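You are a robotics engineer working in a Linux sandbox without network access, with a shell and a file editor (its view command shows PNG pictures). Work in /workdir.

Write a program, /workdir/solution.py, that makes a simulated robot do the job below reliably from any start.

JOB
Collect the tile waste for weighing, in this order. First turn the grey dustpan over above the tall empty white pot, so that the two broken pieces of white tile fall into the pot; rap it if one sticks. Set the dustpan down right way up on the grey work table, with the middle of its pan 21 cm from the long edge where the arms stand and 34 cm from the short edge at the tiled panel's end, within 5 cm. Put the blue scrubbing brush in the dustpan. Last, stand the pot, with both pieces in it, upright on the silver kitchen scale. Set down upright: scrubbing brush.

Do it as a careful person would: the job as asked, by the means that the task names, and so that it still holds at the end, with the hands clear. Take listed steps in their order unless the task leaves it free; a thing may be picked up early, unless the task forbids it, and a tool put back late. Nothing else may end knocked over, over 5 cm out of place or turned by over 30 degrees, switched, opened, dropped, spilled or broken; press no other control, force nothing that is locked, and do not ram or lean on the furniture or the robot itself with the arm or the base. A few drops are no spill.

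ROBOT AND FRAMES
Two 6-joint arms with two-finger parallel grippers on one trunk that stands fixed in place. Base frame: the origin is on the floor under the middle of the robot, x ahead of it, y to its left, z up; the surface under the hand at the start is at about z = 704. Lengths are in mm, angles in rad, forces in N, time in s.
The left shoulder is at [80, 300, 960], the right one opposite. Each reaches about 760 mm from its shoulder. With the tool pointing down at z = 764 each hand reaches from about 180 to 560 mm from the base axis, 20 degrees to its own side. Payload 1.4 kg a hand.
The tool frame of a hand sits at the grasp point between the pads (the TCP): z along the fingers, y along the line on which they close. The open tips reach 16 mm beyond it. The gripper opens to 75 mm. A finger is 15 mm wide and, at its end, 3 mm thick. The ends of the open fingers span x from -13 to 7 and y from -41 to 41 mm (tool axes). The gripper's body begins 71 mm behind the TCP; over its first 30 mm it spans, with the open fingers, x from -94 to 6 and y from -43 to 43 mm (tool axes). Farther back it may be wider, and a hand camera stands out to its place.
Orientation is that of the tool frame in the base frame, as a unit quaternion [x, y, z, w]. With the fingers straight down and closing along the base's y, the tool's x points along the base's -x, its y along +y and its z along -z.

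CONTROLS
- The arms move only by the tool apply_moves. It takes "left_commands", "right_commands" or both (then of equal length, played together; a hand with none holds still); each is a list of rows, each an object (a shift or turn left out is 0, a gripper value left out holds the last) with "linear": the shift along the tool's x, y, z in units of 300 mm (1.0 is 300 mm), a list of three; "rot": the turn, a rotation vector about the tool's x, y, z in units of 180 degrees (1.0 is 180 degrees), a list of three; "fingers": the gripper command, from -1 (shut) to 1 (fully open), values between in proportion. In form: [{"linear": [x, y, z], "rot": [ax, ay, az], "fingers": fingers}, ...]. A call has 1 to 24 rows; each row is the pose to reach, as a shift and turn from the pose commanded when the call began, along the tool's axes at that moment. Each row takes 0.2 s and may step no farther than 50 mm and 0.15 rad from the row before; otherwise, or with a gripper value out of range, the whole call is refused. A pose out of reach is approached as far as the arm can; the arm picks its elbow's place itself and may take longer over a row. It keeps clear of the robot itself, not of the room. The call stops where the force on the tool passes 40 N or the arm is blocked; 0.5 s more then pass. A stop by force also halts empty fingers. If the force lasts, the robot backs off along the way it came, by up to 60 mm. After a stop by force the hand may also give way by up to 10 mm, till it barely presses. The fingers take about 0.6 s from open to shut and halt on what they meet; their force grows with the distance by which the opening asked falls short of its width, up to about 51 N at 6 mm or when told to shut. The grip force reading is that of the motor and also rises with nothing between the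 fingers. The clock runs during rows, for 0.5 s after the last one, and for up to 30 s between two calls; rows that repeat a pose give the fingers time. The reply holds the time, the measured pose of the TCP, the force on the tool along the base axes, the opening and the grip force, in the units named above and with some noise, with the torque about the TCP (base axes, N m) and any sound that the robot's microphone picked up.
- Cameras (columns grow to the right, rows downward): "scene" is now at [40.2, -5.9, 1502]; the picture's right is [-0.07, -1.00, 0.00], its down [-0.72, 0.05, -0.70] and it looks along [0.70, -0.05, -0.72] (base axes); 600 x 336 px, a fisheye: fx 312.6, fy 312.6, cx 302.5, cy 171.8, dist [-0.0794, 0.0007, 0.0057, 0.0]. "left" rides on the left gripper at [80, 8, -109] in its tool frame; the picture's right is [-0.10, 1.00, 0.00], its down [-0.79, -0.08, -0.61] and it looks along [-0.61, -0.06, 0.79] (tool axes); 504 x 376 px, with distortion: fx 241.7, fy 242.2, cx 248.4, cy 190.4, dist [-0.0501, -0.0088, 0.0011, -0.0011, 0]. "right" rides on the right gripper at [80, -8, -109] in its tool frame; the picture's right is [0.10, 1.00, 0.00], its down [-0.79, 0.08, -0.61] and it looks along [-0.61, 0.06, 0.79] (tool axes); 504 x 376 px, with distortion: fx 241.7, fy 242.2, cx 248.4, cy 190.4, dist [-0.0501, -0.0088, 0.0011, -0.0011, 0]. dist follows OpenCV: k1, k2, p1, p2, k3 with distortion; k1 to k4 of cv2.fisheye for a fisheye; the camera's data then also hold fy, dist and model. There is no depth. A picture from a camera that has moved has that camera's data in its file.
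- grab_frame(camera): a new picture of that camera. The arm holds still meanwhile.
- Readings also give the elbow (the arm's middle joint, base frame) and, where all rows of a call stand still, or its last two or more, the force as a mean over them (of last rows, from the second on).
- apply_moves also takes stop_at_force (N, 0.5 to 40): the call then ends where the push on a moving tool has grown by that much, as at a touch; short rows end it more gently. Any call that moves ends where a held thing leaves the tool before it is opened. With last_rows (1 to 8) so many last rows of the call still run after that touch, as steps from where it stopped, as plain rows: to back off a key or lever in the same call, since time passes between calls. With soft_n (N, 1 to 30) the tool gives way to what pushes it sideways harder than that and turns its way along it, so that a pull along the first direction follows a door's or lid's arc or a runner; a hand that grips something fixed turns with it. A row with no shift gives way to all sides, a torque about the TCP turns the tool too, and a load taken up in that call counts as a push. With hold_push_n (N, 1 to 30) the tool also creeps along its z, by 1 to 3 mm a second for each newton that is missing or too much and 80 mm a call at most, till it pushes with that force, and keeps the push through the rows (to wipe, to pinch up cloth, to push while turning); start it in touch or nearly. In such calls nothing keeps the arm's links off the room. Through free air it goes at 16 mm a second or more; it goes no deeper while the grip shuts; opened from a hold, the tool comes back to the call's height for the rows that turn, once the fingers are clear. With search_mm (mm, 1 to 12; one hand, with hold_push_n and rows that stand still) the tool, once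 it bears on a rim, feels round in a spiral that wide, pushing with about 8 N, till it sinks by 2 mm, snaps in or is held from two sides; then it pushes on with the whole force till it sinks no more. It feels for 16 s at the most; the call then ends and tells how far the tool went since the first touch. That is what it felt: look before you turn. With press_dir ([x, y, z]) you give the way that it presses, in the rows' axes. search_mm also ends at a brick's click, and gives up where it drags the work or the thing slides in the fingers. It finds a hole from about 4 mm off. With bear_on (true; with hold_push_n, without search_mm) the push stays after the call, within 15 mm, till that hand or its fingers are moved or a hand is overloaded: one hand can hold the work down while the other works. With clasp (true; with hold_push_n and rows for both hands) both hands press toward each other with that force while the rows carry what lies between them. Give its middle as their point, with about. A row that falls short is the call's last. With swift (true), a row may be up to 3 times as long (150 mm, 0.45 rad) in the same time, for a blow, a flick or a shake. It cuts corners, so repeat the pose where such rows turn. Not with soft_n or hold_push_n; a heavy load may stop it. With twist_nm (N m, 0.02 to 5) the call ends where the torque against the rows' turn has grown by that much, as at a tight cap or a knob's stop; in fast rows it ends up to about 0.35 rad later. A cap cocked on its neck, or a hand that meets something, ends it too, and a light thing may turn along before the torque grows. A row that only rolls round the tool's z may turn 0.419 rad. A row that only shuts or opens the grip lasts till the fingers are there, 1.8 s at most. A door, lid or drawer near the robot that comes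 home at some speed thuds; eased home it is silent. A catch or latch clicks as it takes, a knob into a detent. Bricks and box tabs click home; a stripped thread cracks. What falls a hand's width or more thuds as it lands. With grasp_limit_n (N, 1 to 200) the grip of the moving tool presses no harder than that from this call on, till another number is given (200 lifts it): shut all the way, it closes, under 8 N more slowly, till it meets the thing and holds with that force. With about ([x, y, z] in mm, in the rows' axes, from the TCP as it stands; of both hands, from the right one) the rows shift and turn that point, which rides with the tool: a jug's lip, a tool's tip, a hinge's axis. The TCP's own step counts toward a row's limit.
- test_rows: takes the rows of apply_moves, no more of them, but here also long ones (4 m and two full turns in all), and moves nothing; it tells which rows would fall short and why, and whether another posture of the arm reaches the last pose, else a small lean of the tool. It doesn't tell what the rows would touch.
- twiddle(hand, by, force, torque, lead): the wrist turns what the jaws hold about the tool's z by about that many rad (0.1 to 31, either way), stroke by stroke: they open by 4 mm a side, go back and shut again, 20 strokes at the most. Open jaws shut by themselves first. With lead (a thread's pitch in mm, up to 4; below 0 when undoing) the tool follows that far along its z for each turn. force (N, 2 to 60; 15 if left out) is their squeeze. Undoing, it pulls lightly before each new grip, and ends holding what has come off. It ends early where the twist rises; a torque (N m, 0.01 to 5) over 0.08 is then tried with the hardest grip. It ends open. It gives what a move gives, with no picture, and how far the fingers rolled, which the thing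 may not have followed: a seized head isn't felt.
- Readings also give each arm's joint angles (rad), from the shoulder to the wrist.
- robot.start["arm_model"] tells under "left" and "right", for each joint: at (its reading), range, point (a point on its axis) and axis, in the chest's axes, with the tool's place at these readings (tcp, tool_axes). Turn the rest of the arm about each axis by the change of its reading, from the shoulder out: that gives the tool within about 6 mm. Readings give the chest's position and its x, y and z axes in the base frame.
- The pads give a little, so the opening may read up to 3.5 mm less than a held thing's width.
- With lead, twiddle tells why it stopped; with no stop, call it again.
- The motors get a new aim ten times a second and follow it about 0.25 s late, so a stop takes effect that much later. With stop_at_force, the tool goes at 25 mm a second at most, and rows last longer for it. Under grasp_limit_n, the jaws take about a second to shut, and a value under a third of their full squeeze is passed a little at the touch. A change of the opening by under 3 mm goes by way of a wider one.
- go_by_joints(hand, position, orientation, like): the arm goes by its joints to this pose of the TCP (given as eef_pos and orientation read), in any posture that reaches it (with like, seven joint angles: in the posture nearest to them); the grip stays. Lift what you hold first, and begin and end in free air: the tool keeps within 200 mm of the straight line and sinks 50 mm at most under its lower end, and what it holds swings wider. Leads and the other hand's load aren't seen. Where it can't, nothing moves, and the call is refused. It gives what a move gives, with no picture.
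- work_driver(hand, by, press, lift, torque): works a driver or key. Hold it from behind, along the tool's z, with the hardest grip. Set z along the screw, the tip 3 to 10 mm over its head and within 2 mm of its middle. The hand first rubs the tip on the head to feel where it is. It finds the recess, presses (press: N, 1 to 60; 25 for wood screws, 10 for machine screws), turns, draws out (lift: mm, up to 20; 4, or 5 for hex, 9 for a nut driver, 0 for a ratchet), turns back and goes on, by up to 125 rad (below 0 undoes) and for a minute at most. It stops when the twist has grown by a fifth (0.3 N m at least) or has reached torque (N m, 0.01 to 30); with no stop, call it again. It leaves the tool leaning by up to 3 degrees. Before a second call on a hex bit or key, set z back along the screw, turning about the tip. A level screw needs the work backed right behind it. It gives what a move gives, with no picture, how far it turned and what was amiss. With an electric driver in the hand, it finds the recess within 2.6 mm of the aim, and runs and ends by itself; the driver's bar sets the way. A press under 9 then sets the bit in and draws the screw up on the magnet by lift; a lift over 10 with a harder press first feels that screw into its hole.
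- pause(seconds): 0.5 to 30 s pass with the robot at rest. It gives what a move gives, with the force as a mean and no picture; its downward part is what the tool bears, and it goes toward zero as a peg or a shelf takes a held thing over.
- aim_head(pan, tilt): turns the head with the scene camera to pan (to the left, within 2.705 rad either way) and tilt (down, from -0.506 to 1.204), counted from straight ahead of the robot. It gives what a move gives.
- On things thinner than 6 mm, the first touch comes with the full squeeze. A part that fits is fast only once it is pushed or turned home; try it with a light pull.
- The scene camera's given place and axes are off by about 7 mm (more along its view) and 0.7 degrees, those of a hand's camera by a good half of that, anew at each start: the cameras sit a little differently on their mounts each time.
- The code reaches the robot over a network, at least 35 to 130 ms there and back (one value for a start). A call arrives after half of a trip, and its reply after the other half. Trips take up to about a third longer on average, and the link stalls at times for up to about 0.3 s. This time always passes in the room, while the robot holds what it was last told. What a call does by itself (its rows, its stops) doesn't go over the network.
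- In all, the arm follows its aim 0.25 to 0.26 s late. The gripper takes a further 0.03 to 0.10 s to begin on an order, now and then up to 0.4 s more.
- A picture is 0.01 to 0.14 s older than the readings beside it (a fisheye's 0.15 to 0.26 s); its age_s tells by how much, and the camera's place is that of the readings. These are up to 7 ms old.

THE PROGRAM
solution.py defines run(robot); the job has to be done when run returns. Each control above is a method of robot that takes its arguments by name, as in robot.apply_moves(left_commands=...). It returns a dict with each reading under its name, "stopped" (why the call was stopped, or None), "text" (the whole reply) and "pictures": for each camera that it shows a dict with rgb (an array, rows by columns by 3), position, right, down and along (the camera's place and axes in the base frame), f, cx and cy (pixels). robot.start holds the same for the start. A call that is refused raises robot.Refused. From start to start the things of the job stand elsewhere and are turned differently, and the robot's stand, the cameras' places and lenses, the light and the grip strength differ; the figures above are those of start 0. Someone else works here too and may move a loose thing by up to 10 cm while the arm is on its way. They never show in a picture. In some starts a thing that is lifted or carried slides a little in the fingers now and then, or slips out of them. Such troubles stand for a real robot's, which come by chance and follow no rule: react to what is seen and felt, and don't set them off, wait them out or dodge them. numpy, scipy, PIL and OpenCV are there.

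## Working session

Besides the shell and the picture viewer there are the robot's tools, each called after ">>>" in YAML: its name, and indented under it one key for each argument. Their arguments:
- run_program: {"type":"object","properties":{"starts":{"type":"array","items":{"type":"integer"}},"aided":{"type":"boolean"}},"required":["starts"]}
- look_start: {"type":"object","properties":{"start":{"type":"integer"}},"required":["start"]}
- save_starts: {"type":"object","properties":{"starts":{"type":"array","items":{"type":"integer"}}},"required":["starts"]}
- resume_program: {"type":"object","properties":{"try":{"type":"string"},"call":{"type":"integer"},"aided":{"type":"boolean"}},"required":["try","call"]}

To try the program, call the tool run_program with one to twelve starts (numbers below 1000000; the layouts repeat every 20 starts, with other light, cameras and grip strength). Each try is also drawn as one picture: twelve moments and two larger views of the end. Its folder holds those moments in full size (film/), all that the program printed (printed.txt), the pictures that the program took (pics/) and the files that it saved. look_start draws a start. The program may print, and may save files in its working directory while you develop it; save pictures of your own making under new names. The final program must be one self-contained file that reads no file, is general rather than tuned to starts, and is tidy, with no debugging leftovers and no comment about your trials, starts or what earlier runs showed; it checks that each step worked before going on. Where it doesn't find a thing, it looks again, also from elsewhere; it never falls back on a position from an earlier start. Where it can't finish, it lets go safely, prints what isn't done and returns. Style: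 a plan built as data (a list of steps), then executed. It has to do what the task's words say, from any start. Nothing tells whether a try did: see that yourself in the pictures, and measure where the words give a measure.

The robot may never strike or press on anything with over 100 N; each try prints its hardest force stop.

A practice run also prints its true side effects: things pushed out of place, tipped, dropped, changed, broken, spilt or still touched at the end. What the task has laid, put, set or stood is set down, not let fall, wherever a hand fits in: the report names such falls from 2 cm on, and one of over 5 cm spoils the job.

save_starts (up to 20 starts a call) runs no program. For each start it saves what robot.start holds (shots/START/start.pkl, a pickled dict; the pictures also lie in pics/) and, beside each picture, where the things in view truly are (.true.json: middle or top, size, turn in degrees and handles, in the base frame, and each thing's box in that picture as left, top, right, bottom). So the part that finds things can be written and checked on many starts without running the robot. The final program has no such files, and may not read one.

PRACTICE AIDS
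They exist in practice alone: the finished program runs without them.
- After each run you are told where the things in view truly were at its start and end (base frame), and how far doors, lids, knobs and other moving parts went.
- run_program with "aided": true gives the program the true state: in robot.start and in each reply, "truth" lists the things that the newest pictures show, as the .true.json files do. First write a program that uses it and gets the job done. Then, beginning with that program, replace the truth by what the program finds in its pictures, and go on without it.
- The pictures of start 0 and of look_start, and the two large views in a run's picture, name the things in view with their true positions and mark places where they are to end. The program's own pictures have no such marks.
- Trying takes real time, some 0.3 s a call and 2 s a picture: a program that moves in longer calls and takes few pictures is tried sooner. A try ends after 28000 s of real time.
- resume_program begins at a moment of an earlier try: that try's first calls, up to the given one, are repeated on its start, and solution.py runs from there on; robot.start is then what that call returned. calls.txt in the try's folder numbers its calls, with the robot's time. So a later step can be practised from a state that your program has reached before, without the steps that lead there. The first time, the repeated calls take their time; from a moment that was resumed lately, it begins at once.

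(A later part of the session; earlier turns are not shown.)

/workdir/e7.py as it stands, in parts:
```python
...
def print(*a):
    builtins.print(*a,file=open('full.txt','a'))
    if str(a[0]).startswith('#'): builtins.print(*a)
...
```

```bash
cd /workdir && cat p2_models.py p3_vision.py
```

```text
# ---------------------------------------------------------------- shapes of the things

class Shape:
    """A thing in its own frame: its creases, the convex parts that give its outline, its walls.

    A crease is a polyline with a sign: +1 if it is brighter to its left, -1 if darker, 0 if unknown.
    """

    def __init__(self, creases=(), parts=(), walls=(), blue=False):
        self.creases, self.parts, self.blue = creases, parts, blue
        self.walls = np.concatenate(walls) if len(walls) else np.zeros((0, 3, 3))

    def edges(self, eye, step):
        """Points on the edges seen from the eye, their directions and their signs."""
        found = []
        for line, sign in self.creases:
            points, tangents = along(line, step)
            found.append(np.c_[points, tangents, np.full(len(points), sign)][~hidden(eye, points, self.walls)])
        if self.parts:
            ahead = unit(self.parts[0].mean(0) - eye)
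            across = unit(np.cross(ahead, np.eye(3)[np.abs(ahead).argmin()]))
            axes = np.c_[across, np.cross(across, ahead)]

            def flat(points):
                return (points - eye) @ axes / np.maximum((points - eye) @ ahead, 5)[:, None]

            hulls = [ConvexHull(flat(part)) for part in self.parts]
            for part, hull in zip(self.parts, hulls):
                points, tangents = along(part[np.r_[hull.vertices, hull.vertices[0]]], step)
                free = np.ones(len(points), bool)
                for other in hulls:
                    if other is not hull:
                        free &= (flat(points) @ other.equations[:, :2].T + other.equations[:, 2]).max(1) > 0
                found.append(np.c_[points, tangents, np.full(len(points), int(self.blue))][free])
        found = np.concatenate(found)
        return found[:, :3], found[:, 3:6], found[:, 6]


def dustpan_shape():
    """Origin under the middle of the pan, x toward the lip."""
    back, lip, half, high = -80, 133, 122, 46
    sides = [[(back, y, 0), (back, y, high), (-25, y, high - 1), (lip, y, 1)] for y in (half, -half)]
    rear = box([back], [half, -half], [0, high])[[0, 1, 3, 2]]
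    floor = box([back, lip], [half, -half], [1])[[0, 1, 3, 2]]
    handle = np.r_[box([back], [-10, 10], [37, 50]), box([-205], [-10, 10], [46, 60])]
    lines = [side + side[:1] for side in sides] + [rear[[1, 2]], rear[[0, 3]], floor[[2, 3]]]
    lines += [[(95, half - 3, 5), (95, 3 - half, 5)]]
    return Shape([(line, 0) for line in lines], [handle], [fan(w) for w in sides + [rear, floor]] + [shell(handle)])


def pot_shape():
    """Origin under its middle; the rim shows as a bright ring."""
    top, bottom = ring(POT_RADIUS, POT_HEIGHT), ring(54, 2)
    walls = [fan([top[i], top[i + 1], bottom[i + 1], bottom[i]]) for i in range(36)]
    return Shape([(top, 1), (ring(POT_RADIUS - 3.5, POT_HEIGHT), -1)], [np.r_[top, bottom]], walls)


def brush_shape():
    """Its blue parts; origin under its middle, x toward the pointed end."""
    plan = [(-81.5, 14), (-78, 21), (-70, 24), (20, 30), (40, 31), (60, 22), (75, 7.5), (81.5, 1)]
    back = np.array([(x, y * s, z) for x, y in plan for s in (1, -1) for z in (26, 34.5)], float)

    def section(x, z, lean):
        a = np.linspace(0, 2 * np.pi, 12, endpoint=False)
        return place(shift(x, 0, z) @ turn(0, lean), np.c_[0 * a, 11.8 * np.cos(a), 8.6 * np.sin(a)])

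    loop = [section(*s) for s in [(-68, 34, 90), (-65.5, 60, 90), (-61, 70, 135), (-51, 74.5, 0),
                                  (31, 74.5, 0), (41, 70, 45), (45.5, 60, 90), (48, 34, 90)]]
    return Shape(parts=[back] + [np.concatenate(loop[i:j]) for i, j in ((0, 3), (2, 6), (5, 8))], blue=True)


def scale_shape():
    """Origin under its middle, x away from the display."""
    corner = ring(14, SCALE_HEIGHT, 12)
    quarters = [corner[3 * i:3 * i + 4] + (96 * x, 71 * y, 0) for i, (x, y) in enumerate([(1, 1), (-1, 1), (-1, -1), (1, -1)])]
    return Shape([(np.concatenate(quarters + [quarters[0][:1]]), 1)])


POT_RADIUS, POT_HEIGHT, SCALE_HEIGHT = 67.0, 130.0, 18.0
SHAPES = {"dustpan": dustpan_shape(), "pot": pot_shape(), "brush": brush_shape(), "scale": scale_shape(),
          "table": Shape([([(330, 0, 0), (0, 0, 0), (0, -900, 0)], 1)])}


def hand_walls(tool, opening):
    """Triangles around the fingers and the gripper's body, a little oversize."""
    inner = opening / 2 - 4
    fingers = [np.r_[box([-15, 10], [s * inner, s * (inner + 11)], [20]),
                     box([-94, 12], [s * inner, s * (inner + 33)], [-71])] for s in (1, -1)]
    body = box([-96, 12], [-52, 52], [-68, -200])
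    return np.concatenate([shell(place(tool, part)) for part in fingers + [body]])


# ---------------------------------------------------------------- seeing

class View:
    """One picture with its camera, and the triangles of whatever is known to stand in its way."""

    def __init__(self, picture, blockers=()):
        axes = Rotation.from_matrix(np.c_[picture["right"], picture["down"], picture["along"]])
        self.eye, self.axes = np.array(picture["position"], float), axes.as_matrix()
        self.focal = np.array([picture["f"], picture.get("fy", picture["f"])])
        self.centre = np.array([picture["cx"], picture["cy"]])
        self.dist, self.fisheye = np.array(picture["dist"], float), picture["model"] == "fisheye"
        self.blockers = np.reshape(blockers, (-1, 3, 3))
        self.rgb = np.asarray(picture["rgb"], np.float32)
        red, green, blue = np.moveaxis(100 * np.log(cv2.GaussianBlur(self.rgb, (0, 0), 0.7) + 12), 2, 0)
        self.tones = np.dstack([(red + green + blue) / 3, red - green, blue - green])
        self.blueness = np.clip(np.minimum(blue - green, blue - red - 10), 0, 60)[..., None]

    def project(self, points):
        x, y, z = np.moveaxis((points - self.eye) @ self.axes, -1, 0)
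        k = self.dist
        if self.fisheye:
            r = np.hypot(x, y) + 1e-9
            angle = np.arctan2(r, z)
            gain = angle * np.polyval(np.r_[k[::-1], 1], angle ** 2) / r
            u, v = x * gain, y * gain
        else:
            x, y = x / np.maximum(z, 1e-3), y / np.maximum(z, 1e-3)
            r2 = np.minimum(x * x + y * y, 3.0)
            gain = np.polyval([k[4], k[1], k[0], 1], r2)
            u = x * gain + 2 * k[2] * x * y + k[3] * (r2 + 2 * x * x)
            v = y * gain + 2 * k[3] * x * y + k[2] * (r2 + 2 * y * y)
        return np.stack([u, v], -1) * self.focal + self.centre

    def shows(self, points):
        pixels = self.project(points)
        inside = ((pixels > 2) & (pixels < np.array(self.rgb.shape[1::-1]) - 3)).all(-1)
        return inside & ~hidden(self.eye, points, self.blockers, 0)

    def sample(self, image, pixels):
        pixels = pixels.astype(np.float32)
        out = cv2.remap(image, pixels[..., 0], pixels[..., 1], cv2.INTER_LINEAR, borderMode=cv2.BORDER_REPLICATE)
        return out.reshape(pixels.shape[:2] + (-1,))

    def slopes(self, shape):
        image = self.blueness if shape.blue else self.tones
        return [cv2.Sobel(image, cv2.CV_32F, *order, scale=1 / 8) for order in ((1, 0), (0, 1))]


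def edge_strength(slope_u, slope_v, normal, sign):
    """How much like an edge with this normal and sign the picture is, in percent a pixel."""
    across = slope_u * normal[..., :1] + slope_v * normal[..., 1:]
    lengthwise = slope_u * normal[..., 1:] - slope_v * normal[..., :1]
    strength = np.where(sign == 0, norm(across, axis=-1), sign * across[..., 0])
    return np.maximum(strength - 0.7 * norm(lengthwise, axis=-1), 0)


def merit(strength, shape):
    return strength ** 2 / (strength ** 2 + (4.0 if shape.blue else 1.5) ** 2)


def left_of(directions):
    """Normals to the left of directions in a picture, whose rows run downward."""
    return unit(directions[..., ::-1] * (1, -1))


def candidates(view, shape, xs, ys, yaws, count=4):
    """The likeliest poses of a thing that stands on the table, by trying all places and turns."""
    cell, pad, bins = 4, 60 if shape is not SHAPES["table"] else 240, 24
    rows, cols = (np.arange(lo - pad * cell, hi + pad * cell, cell) for lo, hi in (xs, ys))
    size = len(rows) - 2 * pad, len(cols) - 2 * pad
    grid = np.stack(np.meshgrid(rows, cols, [TABLE_Z], indexing="ij"), -1)[:, :, 0]
    slopes, levels, maps = view.slopes(shape), {}, {}

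    def response(level, heading, sign):
        if level not in levels:
            pixels = view.project(grid + (0, 0, level))
            levels[level] = [view.sample(s, pixels) for s in slopes] + list(np.gradient(pixels, axis=(0, 1)))
        if (level, heading, sign) not in maps:
            slope_u, slope_v, by_x, by_y = levels[level]
            angle = 2 * np.pi * heading / bins
            normal = left_of(by_x * np.cos(angle) + by_y * np.sin(angle))
            score = merit(edge_strength(slope_u, slope_v, normal, sign), shape).astype(np.float32)
            maps[level, heading, sign] = cv2.blur(cv2.dilate(score, np.ones((3, 3))), (3, 3))
        return maps[level, heading, sign]

    best, best_yaw = np.zeros(size), np.zeros(size)
    for yaw in yaws:
        pose = on_table(np.mean(xs), np.mean(ys), yaw)
        points, tangents, signs = shape.edges(place(inv(pose), view.eye), 14)
        level = np.abs(tangents[:, 2]) < 0.5
        points, tangents = place(turn(yaw), points[level]), place(turn(yaw), tangents[level])
        total = np.zeros(size, np.float32)
        for (x, y, z), tangent, sign in zip(points, tangents, signs[level]):
            heading = round(np.arctan2(tangent[1], tangent[0]) / (2 * np.pi) * bins) % (bins if sign else bins // 2)
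            i, j = pad + round(x / cell), pad + round(y / cell)
            total += response(15 * round(z / 15), heading, sign)[i:i + size[0], j:j + size[1]]
        total /= len(points)
        best_yaw[total > best] = yaw
        best = np.maximum(best, total)
    peaks = np.argwhere(best == cv2.dilate(best, np.ones((7, 7))))
    peaks = peaks[np.argsort(-best[tuple(peaks.T)])[:count]]
    return [on_table(rows[i + pad], cols[j + pad], best_yaw[i, j]) for i, j in peaks]


def doubt(pose, mm=(0, 0, 0), degrees=(0, 0, 0), pivot=None):
    """The covariance of a pose that may be off by so much, turning about the pivot."""
    lever = np.zeros(3) if pivot is None else pose[:3, 3] - pivot
    moves = np.diag(np.r_[np.broadcast_to(mm, 3), np.radians(np.broadcast_to(degrees, 3))])
    moves[3:, :3] = np.cross(moves[3:, 3:], lever)
    return moves.T @ moves


def fit(view, shape, guess, covariance):
    """The pose near the guess at which the shape's edges lie best on the picture's, and how well (0 to 1)."""
    rng = np.random.default_rng(0)
    root = np.linalg.cholesky(covariance + doubt(guess, 0.1, 0.02))
    slopes, state, quality = view.slopes(shape), np.zeros(6), 0.0
    for spread in (1.0, 0.35, 0.12):
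        pose = twisted(guess, root @ state)
        step = np.clip(norm(view.eye - pose[:3, 3]) / 60, 4, 7)
        local, tangents, signs = shape.edges(place(inv(pose), view.eye), step)
        seen = view.shows(place(pose, local))
        if seen.sum() < 20:
            return pose, 0.0
        local, tangents, signs = local[seen], tangents[seen], signs[seen]
        pixels = view.project(place(pose, local))
        normals = left_of(view.project(place(pose, local + tangents)) - pixels)
        nudged = [view.project(place(twisted(guess, root @ (state + 0.01 * e)), local)) for e in np.eye(6)]
        jacobian = np.array([((p - pixels) * normals).sum(1) / 0.01 for p in nudged])

        reach = np.clip(3 * spread * norm(jacobian, axis=0).max(), 5, 70)
        offsets = np.arange(-reach, reach, 0.5)
        strip = pixels[:, None] + offsets[:, None] * normals[:, None]
        runs = [np.mean([view.sample(s, strip + k * left_of(normals)[:, None]) for k in (-1.5, 0, 1.5)], 0) for s in slopes]
        strength = edge_strength(*runs, normals[:, None], signs[:, None]).astype(np.float32)
        ridges = merit(strength, shape) * (strength >= cv2.dilate(strength, np.ones((1, 5))))
        tops = np.argsort(-ridges, axis=1)[:, :10]
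        heights, gaps = np.take_along_axis(ridges, tops, 1)[..., None], (offsets - offsets[tops][..., None]) ** 2

        crowd = spread * rng.standard_normal((1500, 6)) * 1.2
        for _ in range(9):
            blur = np.maximum(0.3 * (crowd @ jacobian).std(0), 1.0)[:, None, None]
            profiles = (heights * np.exp(-gaps / (2 * blur ** 2))).max(1)
            index = np.clip(np.rint((crowd @ jacobian + reach) * 2), 0, len(offsets) - 1).astype(int)
            match = profiles[np.arange(len(local)), index].mean(1)
            order = np.argsort(-(match - 0.006 * ((state + crowd) ** 2).sum(1)))[:75]
            elite, quality = crowd[order], match[order[0]]
            a, b, c = elite[rng.integers(len(elite), size=(3, 900))]
            crowd = np.r_[elite, a + 0.6 * (b - c)]
        state = state + elite[:10].mean(0)
    return twisted(guess, root @ state), quality
```

```bash
cd /workdir && cat lib0.py ik2.py dev.py data.py
```

```text
import numpy as np, pickle
from scipy.spatial.transform import Rotation as Rot, Slerp
np.set_printoptions(precision=1,suppress=True,linewidth=200)
D=np.diag([-1,1,-1.])
def rot(yaw=0,pit=0,roll=0): return Rot.from_euler('ZYX',[yaw,pit,roll],degrees=True).as_matrix()
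class X:
    def __init__(s,robot):
        s.robot=robot; s.r=robot.start; s.log=[]; s.truth={}
        if 'left_eef_pos' not in s.r: s.r=robot.pause(seconds=0.5)
        s.note(robot.start)
    def note(s,r):
        t=r.get('truth') or []
        if isinstance(t,dict): t=t['things']
        out={}
        for x in t:
            n=x['name']+(' top' if 'top' in x else '')
            if n=='broken tile piece': n='tri' if x['size'][0]>80 else 'quad'
            out[n]=x
        s.truth.update(out); return out
    def pose(s,h): return np.array(s.r[h+'_eef_pos']),Rot.from_quat(s.r[h+'_orientation']).as_matrix()
    def path(s,h,poses,f=None,mm=30,rad=0.1,**kw):
        p0,R0=s.pose(h); P=[];pa,Ra=p0,R0
        for p,R in poses:
            p=np.array(p,float); rv=Rot.from_matrix(Ra.T@R).as_rotvec()
            n=int(max(1,np.ceil(np.linalg.norm(p-pa)/mm),np.ceil(np.linalg.norm(rv)/rad)))
            P+=[(pa+(p-pa)*k/n,Ra@Rot.from_rotvec(rv*k/n).as_matrix()) for k in range(1,n+1)]
            pa,Ra=p,R
        for i in range(0,len(P),24):
            rows=[{'linear':list(R0.T@(p-p0)/300),'rot':list(Rot.from_matrix(R0.T@R).as_rotvec()/np.pi)} for p,R in P[i:i+24]]
            if f is not None:
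                for r in rows: r['fingers']=f
            s.r=s.robot.apply_moves(**{h+'_commands':rows},**kw)
            if s.r['stopped']: break
            p0,R0=P[i:i+24][-1]
        p1,R1=s.pose(h)
        print(h,'to',pa,'err',p1-pa,np.degrees(Rot.from_matrix(R1@Ra.T).as_rotvec()),s.r['stopped'],'t',s.r['time_s'],'F',s.r[h+'_wrist_force'],s.r[h+'_torque'],'w',s.r[h+'_gripper_width'],[l for l in s.r['text'].split('\n') if 'sound' in l or 'hear' in l or 'short' in l])
    def go(s,h,p,R,f=None,**kw): s.path(h,[(p,R)],f,**kw)
    def grip(s,h,f,**kw):
        s.r=s.robot.apply_moves(**{h+'_commands':[{'fingers':f}]*2},**kw); print('grip',s.r[h+'_gripper_width'],s.r[h+'_gripper_force'],s.r['stopped'],s.r[h+'_wrist_force'])
    def pic(s,c,show=()):
        r=s.robot.grab_frame(camera=c); t=s.note(r); s.log.append(dict(cam=c,pic=r['pictures'][c],truth=t,r={k:v for k,v in s.r.items() if k not in('pictures','truth')}))
        pickle.dump(s.log,open('log.pkl','wb'))
        if show: print('   ',c,'|'.join(f"{n} {t[n].get('centre',t[n].get('top'))} y{t[n].get('yaw')} t{t[n].get('tilt')} {t[n].get('handles','')}" for n in show if n in t))
        return t
    def park(s,h):
        g=1 if h=='left' else -1
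        s.path(h,[([340,430*g,950],rot(25*g,-30)@D),([230,580*g,980],rot(60*g,-30)@D)],mm=45,rad=0.14)
def ik(side,p,R):
    W=p+R@np.array([-43.5,0,-166.6])-np.array([60,300*side,960.])
    yaw=np.arctan2(W[...,1],W[...,0]); c,s=np.cos(yaw),np.sin(yaw); o=0*c
    e=np.stack([c,s,o],-1); n=np.stack([-s,c,o],-1); up=np.array([0,0,1.])
    z=R[...,2]; b=np.arcsin(np.clip((z*n).sum(-1),-1,1)); a=np.arctan2((z*e).sum(-1),z[...,2])%(2*np.pi)
    r=np.hypot(W[...,0],W[...,1])-20-74*np.sin(a); h=W[...,2]-74*np.cos(a)
    ce=(r*r+h*h-264**2-252.2**2)/(2*264*252.2); el=np.arccos(np.clip(ce,-1,1))
    q2=np.arctan2(r,h)-np.arctan2(252.2*np.sin(el),264+252.2*np.cos(el)); q3=el+0.24; q4=a-q2-q3
    x0=e*np.cos(a)[...,None]-up*np.sin(a)[...,None]
    q6=np.arctan2((np.cross(x0,R[...,0])*z).sum(-1),(x0*R[...,0]).sum(-1))
    q=np.stack([yaw,q2,q3,q4,b,q6],-1)
    lo=np.array([-2.58,-1.536,0.24,-1.536,-1.536,-2.059]);hi=np.array([2.58,2.059,3.054,1.536,1.536,2.059])
    m=np.minimum(q-lo,hi-q).min(-1)
    return q,np.where(ce>1,1-ce,m)
from scipy.optimize import least_squares
def pan_true(t,guess):
    c=np.array(t['centre']);h=np.array(t['handles'][0])
    def res(v):
        R=Rot.from_rotvec(v).as_matrix()@guess
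        return np.r_[R@[-118,0,17]-(h-c),2*(np.degrees(np.arccos(np.clip(R[2,2],-1,1)))-t['tilt']),v*3]
    R=Rot.from_rotvec(least_squares(res,np.full(3,1e-3)).x).as_matrix()@guess
    return (c+h)/2-R@[-97,0,40.5],R
def eul(R): return Rot.from_matrix(R).as_euler('ZYX',degrees=True)
def settle(s,h,p,R,tol=2.5,deg=1.2,n=3):
    for k in range(n):
        p1,R1=s.pose(h)
        if np.linalg.norm(p1-p)<tol and np.degrees(Rot.from_matrix(R1@R.T).magnitude())<deg: return
        s.go(h,p,R,mm=15,rad=0.06)
import numpy as np
from scipy.spatial.transform import Rotation as Rot
D=np.diag([-1,1,-1.])
def rot(yaw=0,pit=0,roll=0):
    a=np.stack(np.broadcast_arrays(yaw,pit,roll),-1).astype(float)
    return Rot.from_euler('ZYX',a.reshape(-1,3),degrees=True).as_matrix().reshape(a.shape[:-1]+(3,3))
def ik(side,p,R):
    W=p+R@np.array([-43.5,0,-166.6])-np.array([60,300*side,960.])
    yaw=np.arctan2(W[...,1],W[...,0]); c,s=np.cos(yaw),np.sin(yaw); o=0*c
    e=np.stack([c,s,o],-1); n=np.stack([-s,c,o],-1); up=np.array([0,0,1.])
    z=R[...,2]; b=np.arcsin(np.clip((z*n).sum(-1),-1,1)); a=np.arctan2((z*e).sum(-1),z[...,2])%(2*np.pi)
    r=np.hypot(W[...,0],W[...,1])-20-74*np.sin(a); h=W[...,2]-74*np.cos(a)
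    ce=(r*r+h*h-264**2-252.2**2)/(2*264*252.2); el=np.arccos(np.clip(ce,-1,1))
    q2=np.arctan2(r,h)-np.arctan2(252.2*np.sin(el),264+252.2*np.cos(el)); q3=el+0.24; q4=a-q2-q3
    x0=e*np.cos(a)[...,None]-up*np.sin(a)[...,None]
    q6=np.arctan2((np.cross(x0,R[...,0])*z).sum(-1),(x0*R[...,0]).sum(-1))
    q=np.stack([yaw,q2,q3,q4,b,q6],-1)
    lo=np.array([-2.58,-1.536,0.24,-1.536,-1.536,-2.059]);hi=np.array([2.58,2.059,3.054,1.536,1.536,2.059])
    m=np.minimum(q-lo,hi-q).min(-1)
    return q,np.where(ce>1,1-ce,m)
exec(''.join(open(f).read() for f in ('p1_geometry.py','p2_models.py','p3_vision.py')))
from data import logs
import time
np.set_printoptions(precision=1,suppress=True,linewidth=200)
def tool(r,h): return frame(r[h+'_eef_pos'],Rotation.from_quat(r[h+'_orientation']).as_matrix())
def view_of(e):
    return View(e['pic'],np.concatenate([hand_walls(tool(e['r'],h),e['r'][h+'_gripper_width']) for h in SIDE]))
def true_pose(e,n):
    t=e['known']
    if n=='dustpan': d=t['dustpan']; return on_table(*d['centre'][:2],d['yaw'])@shift(38)
    if n=='pot': return on_table(*t['mixing pot']['centre'][:2])
    if n=='brush': d=t['scrubbing brush']; return on_table(*d['centre'][:2],d['yaw'])
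    if n=='scale': d=t['kitchen scale pan top']; return on_table(*d['top'][:2],d['yaw']+90)@shift(-18)
    if n=='table': d=t['work table front strip top']['top']; return on_table(d[0]-140,d[1]+610)
def draw(v,items,scale=1,crop=None,flip=False,walls=False):
    im=cv2.resize(v.rgb[:,:,::-1].astype('u1'),None,fx=scale,fy=scale,interpolation=cv2.INTER_CUBIC)
    if walls:
        for t in v.blockers:
            for a,b in((0,1),(1,2),(2,0)):
                P=np.linspace(t[a],t[b],20); P=P[(P-v.eye)@v.axes[:,2]>10]
                for u in (v.project(P)+.5)*scale: cv2.circle(im,tuple(np.clip(u,-9,9999).astype(int)),0,(0,255,255),-1)
    for n,T,col in items:
        p=place(T,SHAPES[n].edges(place(inv(T),v.eye),5 if v.fisheye else 3)[0]); p=p[v.shows(p)]
        for u in (v.project(p)+.5)*scale: cv2.circle(im,tuple(u.astype(int)),1,col,-1)
    if crop: im=im[int(crop[1]*scale):int(crop[3]*scale),int(crop[0]*scale):int(crop[2]*scale)]
    return np.ascontiguousarray(im[::-1,::-1] if flip else im)
def sheet(ims,cols,out='pics/a.png'):
    ims=list(ims)
    while len(ims)%cols: ims.append(ims[0]*0)
    cv2.imwrite(out,np.vstack([np.hstack(ims[i:i+cols]) for i in range(0,len(ims),cols)]))
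from scipy.optimize import least_squares
def pan6(t,guess):
    d=t['dustpan']; c=np.array(d['centre']); h=np.array(d['handles'][0]); top=t.get('dustpan top')
    def res(x):
        T=twisted(guess,x*[1,1,1,.01,.01,.01])
        r=[place(T,(-38,0,32))-c,place(T,(-156,0,49))-h,[2*(tilt_of(T)-d['tilt'])],x[3:]*.02]
        if top: r.append(place(T,(0,0,5))-top['top'])
        return np.concatenate(r)
    return twisted(guess,least_squares(res,np.full(6,.01)).x*[1,1,1,.01,.01,.01])
DOWN=turn(0,180)
import pickle,glob
def logs(pats):
    for pat in pats:
        for r in sorted(glob.glob('runs/'+pat)):
            try: L=pickle.load(open(r+'/log.pkl','rb'))
            except Exception: continue
            known={}
            for i,e in enumerate(L):
                known={**known,**e['truth']}; e['known']=known; e['id']=r[5:]+':%d'%i; yield e
```

```bash
cd /workdir && cat e.py | head -150; cat t1.py; cat t2.py
```

```text
import builtins
def print(*a):
    builtins.print(*a,file=open('full.txt','a'))
    if str(a[0]).startswith('#'): builtins.print(*a)
def run(robot):
    s=X(robot); S=('dustpan','tri','quad','mixing pot','scrubbing brush','kitchen scale')
    def pic(c,tag):
        t=s.pic(c,S); s.log[-1]['tag']=tag; return t
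    last={}
    def watch(tag):
        for n in ('dustpan','mixing pot','scrubbing brush','kitchen scale','rubber mallet','tiling sponge'):
            if n in s.truth:
                c=np.array(s.truth[n]['centre'])
                if n in last and np.linalg.norm(c-last[n])>8 and n!=held[0]: print('# MOVED',tag,n,c-last[n],s.truth[n].get('yaw'))
                last[n]=c
    held=[None]
    s.r=robot.aim_head(pan=0,tilt=1.1); s.park('right'); s.park('left'); pic('scene','survey'); watch('survey')
    strip=np.array(s.truth['work table front strip top']['top'])
    def pan():
        o,Rp=pan_true(s.truth['dustpan'],rot(s.truth['dustpan']['yaw'])); o[2]=704
        return o,rot(s.truth['dustpan']['yaw'])
    G=np.array([-105,0,51.])
    for k in range(3):
        o,Rp=pan()
        s.go('left',o+Rp@(G+[-30,0,100]),Rp@rot(0,-15)@D,0.6,mm=45,rad=0.14); pic('left','pan_hover'); watch('pan hover')
        if np.linalg.norm(pan()[0]-o)>8: continue
        s.go('left',o+Rp@(G+[-10,0,45]),Rp@rot(0,-45)@D); pic('left','pan_pre'); watch('pan pre')
        if np.linalg.norm(pan()[0]-o)<8: break
    Rg=Rp@rot(0,-45)@D
    s.go('left',o+Rp@G,Rg,mm=15); settle(s,'left',o+Rp@G,Rg); pic('left','pan_at'); watch('pan at')
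    s.grip('left',-1); held[0]='dustpan'
    p,R=s.pose('left'); pg=p
    s.go('left',p+Rp@[15,0,60],Rp@rot(0,-14)@Rp.T@R,mm=10)
    s.go('left',p+[0,0,160],Rp@rot(0,-8)@Rp.T@R,mm=25); pic('left','pan_lift'); pic('scene','pan_lift'); watch('lift')
    def inhand(tag):
        p1,R1=s.pose('left'); o1,Rq=pan_true(s.truth['dustpan'],R1@RG[0].T)
        print('# inhand' if abs(eul(Rq.T@R1@D)[1]+46)>4 or abs((Rq.T@(p1-o1))[0]+105)>9 else '',tag,eul(Rq.T@R1@D),Rq.T@(p1-o1),s.r['left_gripper_width'])
        RG[0]=Rq.T@R1
        return Rq.T@(p1-o1),Rq.T@R1
    RG=[rot(0,-45)@D]
    G,Rg=inhand('lift')
    P=np.array([118,-118,12.])
    keys=[(-8,0,55),(-3,30,45),(5,65,35),(15,72,15),(22,75,5),(28,77,0),(35,80,-3),(40,95,5),(45,110,10),(48,128,15)]
    def poses(y):
        pot=np.array(s.truth['mixing pot']['centre']); pot[2]=834
        return [(pot+[0,0,h]+rot(y,th,ph)@(G-P),rot(y,th,ph)@Rg) for th,ph,h in keys]
    pot=s.truth['mixing pot']['centre']
    az=np.degrees(np.arctan2(pot[1]-300,pot[0]-60))
    y=az+max(np.arange(-60,10,2),key=lambda y:min(ik(1,p,R)[1] for p,R in poses(az+y)))
    print('yaw',y-az,min(ik(1,p,R)[1] for p,R in poses(y)))
    for k in range(len(keys)):
        p,R=poses(y)[k]
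        s.go('left',p,R,rad=0.1 if k<1 else 0.06 if k<3 else 0.03)
        if k in (0,2):
            pic('left',f'pour{k}'); watch('pour'); G,Rg=inhand(k); settle(s,'left',*poses(y)[k],tol=5,deg=2,n=2)
        if k in (0,1,2): pic('scene',f'spour{k}')
        if k in (6,): pic('left',f'pour{k}')
    s.path('left',[(p+[0,0,35],R) for p,R in poses(y)[::-1][1:]],mm=40,rad=0.13); pic('scene','after_pour'); watch('after pour')
    print('pot',s.truth['mixing pot']['centre'],'tri',s.truth['tri']['centre'],'quad',s.truth['quad']['centre'])
    goal=strip+[65,270,0]
    s.go('left',goal+G+[0,0,150],Rg,mm=40); s.go('left',goal+G+[0,0,25],Rg,mm=20); pic('left','pan_down'); G,Rg=inhand('down')
    s.go('left',goal+G+[-8,0,-18],rot(0,3)@Rg,mm=10); settle(s,'left',goal+G,Rg,n=2)
    s.grip('left',0.3); p,R=s.pose('left'); s.go('left',p+[-10,0,50],R,mm=20); pic('left','pan_placed'); watch('x'); held[0]=None
    print('pan placed',s.truth['dustpan']['centre'],s.truth['dustpan']['yaw'],goal)
    def brush():
        b=s.truth['scrubbing brush']; c=np.array(b['handles'][0])+[0,0,2]
        opts=[(rot(b['yaw']+f,a)@D,a) for f in (0,180) for a in (0,-10,-20,10)]
        R,a=max(opts,key=lambda o:min(0.25,ik(1,c,o[0])[1],ik(1,c+[0,0,70],o[0])[1])-abs(o[1])*0.002)
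        return c,R,a
    p,R=s.pose('left'); s.go('left',p+[0,0,80],rot(0,-20)@D,0.8,mm=40)
    for k in range(3):
        c,R,a=brush(); s.go('left',c+[0,0,75],R,mm=40,rad=0.14); pic('left','brush_hover'); watch('brush hover')
        if np.linalg.norm(brush()[0]-c)<8: break
    s.go('left',c+[0,0,30],R,mm=20); pic('left','brush_pre'); watch('brush pre')
    s.go('left',c,R,mm=15); settle(s,'left',c,R); pic('left','brush_at'); watch('brush at'); s.grip('left',-1); held[0]='scrubbing brush'
    s.go('left',c+[0,0,75],R,mm=15); pic('left','brush_lift')
    def bh(tag):
        p,R=s.pose('left'); b=s.truth['scrubbing brush']; print('# brush' if b['tilt']>4 or s.r['left_gripper_width']<15 else 'brush',tag,R.T@(np.array(b['handles'][0])-p),b['tilt'],s.r['left_gripper_width'])
    bh('lift')
    o,Rp=pan(); t=o+[0,0,83]; R2=Rp@rot(-90,a)@D
    s.path('left',[(c+[0,0,75],R),((c+t)/2+[-30,0,75],rot(eul(R@D)[0]/2-45,a)@D),(t+[0,0,65],R2)],mm=30,rad=0.12); pic('left','brush_over'); bh('over'); watch('brush over')
    s.go('left',t+[0,0,-8],R2,mm=12); s.grip('left',0.6); s.go('left',t+[0,0,70],R2,mm=20); pic('left','brush_placed'); watch('x'); held[0]=None
    s.go('left',[400,350,930],rot(0,-25)@D,mm=45,rad=0.14); s.park('left'); pic('scene','brush_done'); watch('brush done')
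    def potg():
        c=np.array(s.truth['mixing pot']['centre']); c[2]=822
        az=np.degrees(np.arctan2(c[1]+300,c[0]-60)); y=az-8
        return c+rot(y)@[0,-64,0],y
    for k in range(3):
        c,y=potg(); R=rot(y,-20)@D
        s.go('right',c+rot(y)@[0,30,110],rot(y,-12)@D,0.5,mm=45,rad=0.14); pic('right','pot_hover'); watch('pot hover')
        if np.linalg.norm(potg()[0]-c)>8: continue
        s.go('right',c+[0,0,50],R,mm=25); pic('right','pot_pre'); watch('pot pre')
        if np.linalg.norm(potg()[0]-c)<8: break
    s.go('right',c,R,mm=15); settle(s,'right',c,R); pic('right','pot_at'); watch('pot at'); s.grip('right',-1); held[0]='mixing pot'
    s.go('right',c+[0,0,55],R,mm=12); settle(s,'right',c+[0,0,50],R,n=1); pic('right','pot_lift')
    def ph(tag):
        p,R=s.pose('right'); b=s.truth['mixing pot']; print('# pot' if b['tilt']>7 or s.r['right_gripper_width']<1.5 else 'pot',tag,R.T@(np.array(b['centre'])-p),b['tilt'],s.r['right_gripper_width'])
    ph('lift')
    t=np.array(s.truth['kitchen scale pan top']['top'])+[0,0,118]; y2=np.degrees(np.arctan2(t[1]+300,t[0]-60))-8
    t=t+rot(y2)@[0,-64,0]; R2=rot(y2,-20)@D
    s.go('right',t+[0,0,32],R2,mm=25); pic('right','pot_over'); ph('over'); pic('scene','pot_over'); watch('pot over')
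    s.go('right',t+[0,0,-12],R2,mm=10); settle(s,'right',t,R2,n=1); s.grip('right',0.3); p,R=s.pose('right'); s.go('right',p+[0,0,70],R,mm=20); pic('right','pot_placed')
    s.park('right'); pic('scene','end')
    pickle.dump(s.log,open('log.pkl','wb'))
    print('end',[(n,s.truth[n]['centre'],s.truth[n]['tilt']) for n in S],s.truth['kitchen scale pan top']['top'])
from dev import *
REG={'dustpan':((330,720),(-250,480),range(-180,180,6)),'pot':((300,720),(-520,300),[0]),'scale':((260,680),(-620,100),range(-90,90,6)),'brush':((240,720),(-100,620),range(-180,180,10)),'table':((160,440),(380,700),range(-20,21,2))}
ims=[]
for e in logs(['009*','012_start2?']):
    if e.get('tag')!='survey': continue
    v=view_of(e); out=[]; items=[]
    for n in REG:
        t0=time.time(); C=candidates(v,SHAPES[n],*REG[n]); t1=time.time()
        F=[fit(v,SHAPES[n],c,doubt(c,(6,6,2),(.4,.4,3))) for c in C]
        T,q=max(F,key=lambda f:f[1]); tt=true_pose(e,n); others=[f[1] for f in F if apart(f[0],T)[0]>15]
        out.append(f"{n[:3]} {(T-tt)[:2,3].round()} {0 if n=='pot' else (yaw_of(T)-yaw_of(tt)+180)%360-180:.0f} q{q:.2f}/{max(others+[0]):.2f} {time.time()-t0:.1f}s"); items.append((n,T,(0,0,255)))
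    print(e['id'],' | '.join(out)); ims.append(draw(v,items,2.2,(90,90,430,270)))
sheet(ims[:4],2)
from dev import *
import sys
TAG={'dustpan':'dustpan','scrubbing brush':'brush','mixing pot':'pot'}
ims=[]; rng=np.random.default_rng(1)
for e in logs(['012_start2[1246]','013*']):
    tag=e.get('tag','').rsplit(' ',1)
    if tag[0] not in TAG: continue
    n=TAG[tag[0]]; v=view_of(e); tt=true_pose(e,n); H=tool(e['r'],e['cam']); res=[]
    for k in range(3):
        g=twisted(tt,np.r_[rng.normal(0,12,2),0,0,0,rng.normal(0,.04)*(n!='pot')]); t0=time.time()
        res.append(fit(v,SHAPES[n],g,doubt(g,(14,14,8),(0,0,4*(n!='pot')))+doubt(g,0,3,H[:3,3])))
    T,q=max(res,key=lambda r:r[1])
    if n=='pot':
        for i,(A,qq) in enumerate(res): res[i]=(A@turn(-yaw_of(A)),qq)
        T=T@turn(-yaw_of(T))
    tcp=lambda A: place(inv(A),H[:3,3])
    print(e['id'],n,tag[1],'tcp err',tcp(T)-tcp(tt),'rot',np.degrees(Rotation.from_matrix(tt[:3,:3]@T[:3,:3].T).as_rotvec()),'q',np.round([100*r[1] for r in res]),'scatter %.0f'%max(norm(tcp(A)-tcp(T)) for A,_ in res))
    ims.append(draw(v,[(n,T,(0,0,255))],1,flip=True,walls=len(ims)<2))
print(time.time()-t0)
sheet([ims[i] for i in (0,2,4,1,3,5)],3)
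```

```bash
cd /workdir && cat e7.py; cat t3.py t4.py t5.py; cat s9.py; ls runs | tail -20
```

```text
import builtins
def print(*a):
    builtins.print(*a,file=open('full.txt','a'))
    if str(a[0]).startswith('#'): builtins.print(*a)
def run(robot):
    s=X(robot); s.pic('left'); h='left'
    def rel():
        s.note(s.r); p1,R1=s.pose(h); t=s.truth['dustpan']
        return np.r_[np.array(t['centre'])-p1,np.array(t['handles'][0])-p1,t['tilt'],s.r['left_gripper_width'],s.r['time_s']]
    p,R=s.pose(h); s.go(h,p+[0,0,-7],R); s.go(h,p+[0,0,-7],R); print('#',s.pose(h)[0]); s.grip(h,-1); s.go(h,p+[10,0,60],rot(0,0,-8)@R,mm=20)
    for k in range(0):
        s.r=robot.pause(seconds=0.5); print('# still',rel())
    p,R=s.pose(h)
    for k in range(18):
        s.go(h,p+[0,0,8*(k+1)],R,mm=25); b=rel(); print('# up' if k==0 or np.abs(b-a)[:8].max()>2.5 else 'up',8*k+8,b,s.r['left_gripper_force'],s.r['left_eef_pos'][2]); a=b
from dev import *
from scipy.optimize import least_squares
from scipy.sparse import lil_matrix
def parts(s):
    w=s[:7]; zl,zh,xr,xf,hw,ht,rc,zt,lean=s[7:]
    plan=list(zip((-81.5,-78,-70,20,40,60,75),w))+[(81.5,0.5)]
    back=np.array([(x,y*k,z) for x,y in plan for k in(1,-1) for z in(zl,zh)],float)
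    a=np.linspace(0,2*np.pi,12,endpoint=False)
    sec=lambda x,z,l: place(shift(x,0,z)@turn(0,l),np.c_[0*a,hw*np.cos(a),ht*np.sin(a)])
    k=.293*rc
    L=[sec(*q) for q in[(xr-lean,zh,90),(xr,zt-rc,90),(xr+k,zt-k,135),(xr+rc,zt,0),(xf-rc,zt,0),(xf-k,zt-k,45),(xf,zt-rc,90),(xf+lean,zh,90)]]
    return [back]+[np.concatenate(L[i:j]) for i,j in((0,3),(2,6),(5,8))]
s0=np.array([15,21,24,31,29,20,8, 26,35,-60,41,12.5,9,17,75,0.])
D=[]
for e in logs(['009*','012*','013*']):
    if e['cam']!='left' or e.get('tag') not in('pan_hover','pan_pre','brush_hover','brush_pre','brush_at','pan_placed','dustpan hover','scrubbing brush hover','scrubbing brush at'): continue
    if 'scrubbing brush' not in e['truth']: continue
    v=view_of(e); b=v.blueness[...,0]; m=(b>18).astype('u1'); n,lab,st,_=cv2.connectedComponentsWithStats(m)
    if n<2: continue
    i=1+st[1:,4].argmax(); x,y,w,h,a=st[i]
    if x<3 or y<3 or x+w>501 or y+h>373 or a<1500: continue
    rgb=v.rgb; lin=rgb[...,2]-np.maximum(rgb[...,0],rgb[...,1]); lvl=np.median(lin[lab==i])
    m=cv2.resize(cv2.GaussianBlur(lin,(0,0),.6)*cv2.dilate((lab==i).astype('u1'),np.ones((7,7))),None,fx=3,fy=3,interpolation=cv2.INTER_LINEAR)>0.35*lvl
    C=np.concatenate([c[:,0] for c in cv2.findContours(m.astype('u1'),cv2.RETR_LIST,cv2.CHAIN_APPROX_NONE)[0] if len(c)>60]); C=(C[::len(C)//70]+.5)/3-.5
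    D.append((v,C,true_pose(e,'brush'),tool(e['r'],'left')))
D=D[::max(1,len(D)//28)]; print(len(D))
def res1(P,d,x):
    v,C,tt,H=d; T=tt.copy(); T=twisted(H,x*np.r_[5,5,3,.04,.04,.04])@inv(H)@tt
    dist=np.min([(C@h.equations[:,:2].T+h.equations[:,2]).max(1) for h in[ConvexHull(v.project(place(T,p))) for p in P]],0)
    return np.r_[dist*.6,x*1.5]
X=[least_squares(lambda x:res1(parts(s0),d,x),np.zeros(6),loss='soft_l1').x for d in D]
def res(x):
    P=parts(x[:16]); return np.concatenate([res1(P,d,x[16+6*i:22+6*i]) for i,d in enumerate(D)]+[(x[:16]-s0)*.1])
x0=np.r_[s0,np.ravel(X)]; S=lil_matrix((len(res(x0)),len(x0))); S[:,:16]=1; k=0
for i,d in enumerate(D): S[k:k+len(d[1])+6,16+6*i:22+6*i]=1; k+=len(d[1])+6
r=least_squares(res,x0,jac_sparsity=S,loss='cauchy',max_nfev=40,x_scale='jac'); print(r.x[:16],np.median(np.abs(r.fun))/.6); print(r.x[16:].reshape(-1,6).mean(0),r.x[16:].reshape(-1,6).std(0))
from dev import *
ims=[]; rng=np.random.default_rng(1)
for e in logs(['009*']):
    if e.get('tag') not in('pan_hover','pan_pre'): continue
    n='dustpan'; v=view_of(e); tt=true_pose(e,n); H=tool(e['r'],e['cam']); res=[]
    for k in range(3):
        g=twisted(tt,np.r_[rng.normal(0,12,2),0,0,0,rng.normal(0,.02)])
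        res.append(fit(v,SHAPES[n],g,doubt(g,(14,14,8),(0,0,3))+doubt(g,0,3,H[:3,3])))
    T,q=max(res,key=lambda r:r[1]); tcp=lambda A: place(inv(A),H[:3,3])
    print(e['id'],e['tag'],'tcp err',tcp(T)-tcp(tt),'rot',np.degrees(Rotation.from_matrix(tt[:3,:3]@T[:3,:3].T).as_rotvec()),'q',np.round([100*r[1] for r in res]),'scatter %.0f'%max(norm(tcp(A)-tcp(T)) for A,_ in res))
    ims.append(draw(v,[(n,T,(0,0,255))],2,(70,0,450,230),flip=True))
sheet(ims[:4],2)
from dev import *
ims=[]
for e in logs(['009*','008*']):
    if e['cam']!='scene': continue
    if e.get('tag')=='survey':
        v=view_of(e); zs=[]
        for n in('dustpan','scale','pot'):
            g=true_pose(e,n); T,q=fit(v,SHAPES[n],g,doubt(g,(12,12,12),(.6,.6,2))); zs.append(T[2,3]-704)
        dz=zs[0]; print(e['id'],'levels',np.array(zs))
    if e.get('tag') not in('spour1','spour2') or e['r']['left_gripper_width']<5: continue
    v=view_of(e); v.eye[2]-=dz; H=tool(e['r'],'left'); g=H@inv(shift(-105,0,51)@turn(0,-45)@DOWN); tt=pan6(e['truth'],g)
    T,q=fit(v,SHAPES['dustpan'],g,doubt(g,(13,13,8),4,H[:3,3]))
    pt=true_pose(e,'pot'); P,qp=fit(v,SHAPES['pot'],pt,doubt(pt,(12,12,1),(.5,.5,0)))
    c=(133,-122,0); rim=(0,0,130)
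    print('   ',e['tag'],'q %.2f %.2f'%(q,qp),'reading err',place(g,c)-place(tt,c),'rel err',place(T,c)-place(P,rim)-place(tt,c)+place(pt,rim),'ang %.1f'%apart(T,tt)[1])
    ims.append(draw(v,[('dustpan',T,(0,0,255)),('pot',P,(0,255,0))],2.5,(200,70,400,240)))
sheet(ims[:6],3)
from ik2 import *
np.set_printoptions(precision=2,suppress=True,linewidth=200)
P=np.array([152,-120,8.]); ys=np.arange(-70,40,2)
keys=np.array([(-8,10,50),(-8,35,45),(-3,55,40),(5,70,32),(15,75,18),(24,77,8),(32,80,3),(36,90,3),(38,105,8),(38,118,15)],float)
for a in (-40,-45):
  G=np.array([-32,121,23.]); Rg=rot(0,a)@D
  for d in (480,540,600,640,680):
    pot=np.array([60+d,300,834.])
    R=rot(ys[:,None],keys[None,:,0],keys[None,:,1]); q,m=ik(1,pot+keys[:,2,None]*[0,0,1]+R@(G-P),R@Rg)
    b=m[:,:8].min(1).argmax()
    print(a,d,'fixed',ys[b],m[b],'\n        free',ys[m.argmax(0)],m.max(0))
010_start0
011_start3
011_start5
011_start8
012_start21
012_start22
012_start23
012_start24
012_start26
012_start27
012_start3
012_start5
013_start21
013_start27
013_start3
013_start5
014_start0
015_start5
016_start5
017_start5
```

View /workdir/start0/pics/000_scene.png

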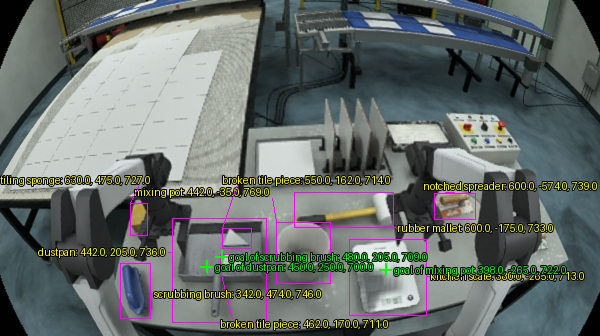

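```bash
cd /workdir && cat tru.py; python3 - <<'E'
import json,glob
for s in range(20):
    f=sorted(glob.glob(f'shots/{s}/pics/*scene*.true.json'))[0]
    t=json.load(open(f)); t=t['things'] if isinstance(t,dict) else t
    d={x['name']+(' top' if 'top' in x else ''):x for x in t}
    if s==0:
        for k,v in d.items(): print(k,{a:b for a,b in v.items() if a not in('name','box')})
    g=lambda n: d[n].get('centre',d[n].get('top'))[:2] if n in d else None
    print(s,'strip',g('work table front strip top'),'pan',g('dustpan'),'pot',g('mixing pot'),'scale',g('kitchen scale'),d.get('kitchen scale',{}).get('yaw'),'mallet',g('rubber mallet'),d.get('rubber mallet',{}).get('yaw'),'brush',g('scrubbing brush'),d.get('scrubbing brush',{}).get('yaw'))
E
```

```text
import json,pickle
def truth(s,root='shots'):
    out={}
    for c in ['scene','left','right']:
        d=json.load(open(f'{root}/{s}/pics/000_{c}.true.json'))
        for t in d['things']:
            n=t['name']
            if 'top' in t: n+=' top'
            out.setdefault(n,t)
    return out
def start(s,root='shots'): return pickle.load(open(f'{root}/{s}/start.pkl','rb'))
dustpan {'centre': [442.0, 205.0, 736.0], 'size': [343.0, 245.0, 64.0], 'yaw': 0.0, 'tilt': 0, 'foot_top_z': [704.0, 768.0], 'handles': [[324.0, 205.0, 753.0]]}
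mixing pot {'centre': [442.0, -35.0, 769.0], 'size': [136.0, 133.0, 130.0], 'yaw': -3.0, 'tilt': 0, 'foot_top_z': [704.0, 834.0]}
broken tile piece {'centre': [462.0, 170.0, 711.0], 'size': [70.0, 55.0, 8.0], 'yaw': -90.0, 'tilt': 0, 'foot_top_z': [707.0, 715.0]}
work table front strip top {'top': [380.0, -20.0, 704.0], 'size': [1160.0, 250.0], 'yaw': -90.0}
scrubbing brush {'centre': [342.0, 474.0, 746.0], 'size': [163.0, 63.0, 84.0], 'yaw': -160.0, 'tilt': 0, 'foot_top_z': [704.0, 788.0], 'handles': [[351.0, 477.0, 779.0]]}
dustpan top {'top': [480.0, 205.0, 709.0], 'size': [143.0, 202.0], 'yaw': 0.0}
kitchen scale pan top {'top': [398.0, -265.0, 722.0], 'size': [146.0, 140.0], 'yaw': -90.0}
kitchen scale {'centre': [380.0, -265.0, 713.0], 'size': [170.0, 220.0, 18.0], 'yaw': -90.0, 'tilt': 0, 'foot_top_z': [704.0, 722.0]}
kitchen scale tare button {'centre': [294.0, -320.0, 723.0], 'handles': [[294.0, -320.0, 725.0]], 'moves': 'slides', 'axis': [0.0, 0.0, -1.0], 'now': -0.0, 'shut_open': [0.0, 2.0]}
rubber mallet {'centre': [600.0, -175.0, 733.0], 'size': [319.0, 101.0, 58.0], 'yaw': -87.0, 'tilt': 0, 'foot_top_z': [704.0, 762.0], 'handles': [[595.0, -75.0, 719.0]]}
tiling sponge {'centre': [630.0, 475.0, 727.0], 'corners': [[680.0, 418.0, 742.0], [657.0, 545.0, 742.0], [580.0, 532.0, 711.0], [603.0, 405.0, 742.0]], 'top_z': 749.0}
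notched spreader {'centre': [600.0, -574.0, 739.0], 'size': [207.0, 80.0, 70.0], 'yaw': -86.0, 'tilt': 0, 'foot_top_z': [704.0, 774.0]}
suction lifter {'centre': [380.0, -690.0, 760.0], 'size': [118.0, 104.0, 112.0], 'yaw': -90.0, 'tilt': 0, 'foot_top_z': [704.0, 816.0]}
0 strip [380.0, -20.0] pan [442.0, 205.0] pot [442.0, -35.0] scale [380.0, -265.0] -90.0 mallet [600.0, -175.0] -87.0 brush [342.0, 474.0] -160.0
1 strip [480.0, -70.0] pan [542.0, 70.0] pot [516.0, -196.0] scale [480.0, -400.0] -90.0 mallet [700.0, -310.0] -87.0 brush [520.0, 443.0] 116.0
2 strip [380.0, -70.0] pan [442.0, 148.0] pot [438.0, -151.0] scale [380.0, -322.0] -90.0 mallet [600.0, -232.0] -87.0 brush [320.0, 444.0] -31.0
3 strip [480.0, -120.0] pan [542.0, 15.0] pot [500.0, -222.0] scale [480.0, -455.0] -90.0 mallet [700.0, -365.0] -87.0 brush [478.0, 392.0] -26.0
4 strip [380.0, -20.0] pan [476.0, 150.0] pot [442.0, -82.0] scale [414.0, -320.0] -90.0 mallet [634.0, -230.0] -87.0 brush [354.0, 495.0] 179.0
5 strip [380.0, -20.0] pan [442.0, 256.0] pot [429.0, -19.0] scale [380.0, -214.0] -90.0 mallet [600.0, -124.0] -87.0 brush [503.0, 505.0] 85.0
6 strip [480.0, -70.0] pan [542.0, 197.0] pot [498.0, -72.0] scale [480.0, -273.0] -90.0 mallet [700.0, -183.0] -87.0 brush [509.0, 456.0] 118.0
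7 strip [380.0, -70.0] pan [475.0, 100.0] pot [436.0, -132.0] scale [413.0, -370.0] -90.0 mallet [633.0, -280.0] -87.0 brush [329.0, 386.0] -167.0
8 strip [480.0, -120.0] pan [507.0, 50.0] pot [448.0, -222.0] scale [445.0, -420.0] -90.0 mallet [665.0, -330.0] -87.0 brush [554.0, 377.0] 155.0
9 strip [430.0, -70.0] pan [527.0, 100.0] pot [522.0, -185.0] scale [465.0, -370.0] -90.0 mallet [685.0, -280.0] -87.0 brush [413.0, 446.0] 59.0
10 strip [430.0, -120.0] pan [492.0, 84.0] pot [493.0, -184.0] scale [430.0, -386.0] -90.0 mallet [650.0, -296.0] -87.0 brush [445.0, 402.0] -156.0
11 strip [430.0, -20.0] pan [492.0, 197.0] pot [478.0, -55.0] scale [430.0, -273.0] -90.0 mallet [650.0, -183.0] -87.0 brush [388.0, 485.0] 135.0
12 strip [430.0, -70.0] pan [522.0, 100.0] pot [507.0, -147.0] scale [460.0, -370.0] -90.0 mallet [680.0, -280.0] -87.0 brush [489.0, 437.0] 166.0
13 strip [430.0, -70.0] pan [534.0, 100.0] pot [526.0, -195.0] scale [472.0, -370.0] -90.0 mallet [692.0, -280.0] -87.0 brush [534.0, 446.0] 87.0
14 strip [480.0, -20.0] pan [542.0, 235.0] pot [497.0, -44.0] scale [480.0, -235.0] -90.0 mallet [700.0, -145.0] -87.0 brush [456.0, 507.0] 4.0
15 strip [430.0, -70.0] pan [492.0, 197.0] pot [482.0, -44.0] scale [430.0, -273.0] -90.0 mallet [650.0, -183.0] -87.0 brush [367.0, 441.0] -143.0
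16 strip [430.0, -70.0] pan [542.0, 100.0] pot [504.0, -151.0] scale [480.0, -370.0] -90.0 mallet [700.0, -280.0] -87.0 brush [345.0, 441.0] 109.0
17 strip [430.0, -70.0] pan [492.0, 136.0] pot [488.0, -117.0] scale [430.0, -334.0] -90.0 mallet [650.0, -244.0] -87.0 brush [492.0, 430.0] 168.0
18 strip [380.0, -120.0] pan [442.0, 86.0] pot [397.0, -187.0] scale [380.0, -384.0] -90.0 mallet [600.0, -294.0] -87.0 brush [455.0, 410.0] 18.0
19 strip [380.0, -70.0] pan [410.0, 100.0] pot [400.0, -128.0] scale [348.0, -370.0] -90.0 mallet [568.0, -280.0] -87.0 brush [326.0, 437.0] -144.0
```

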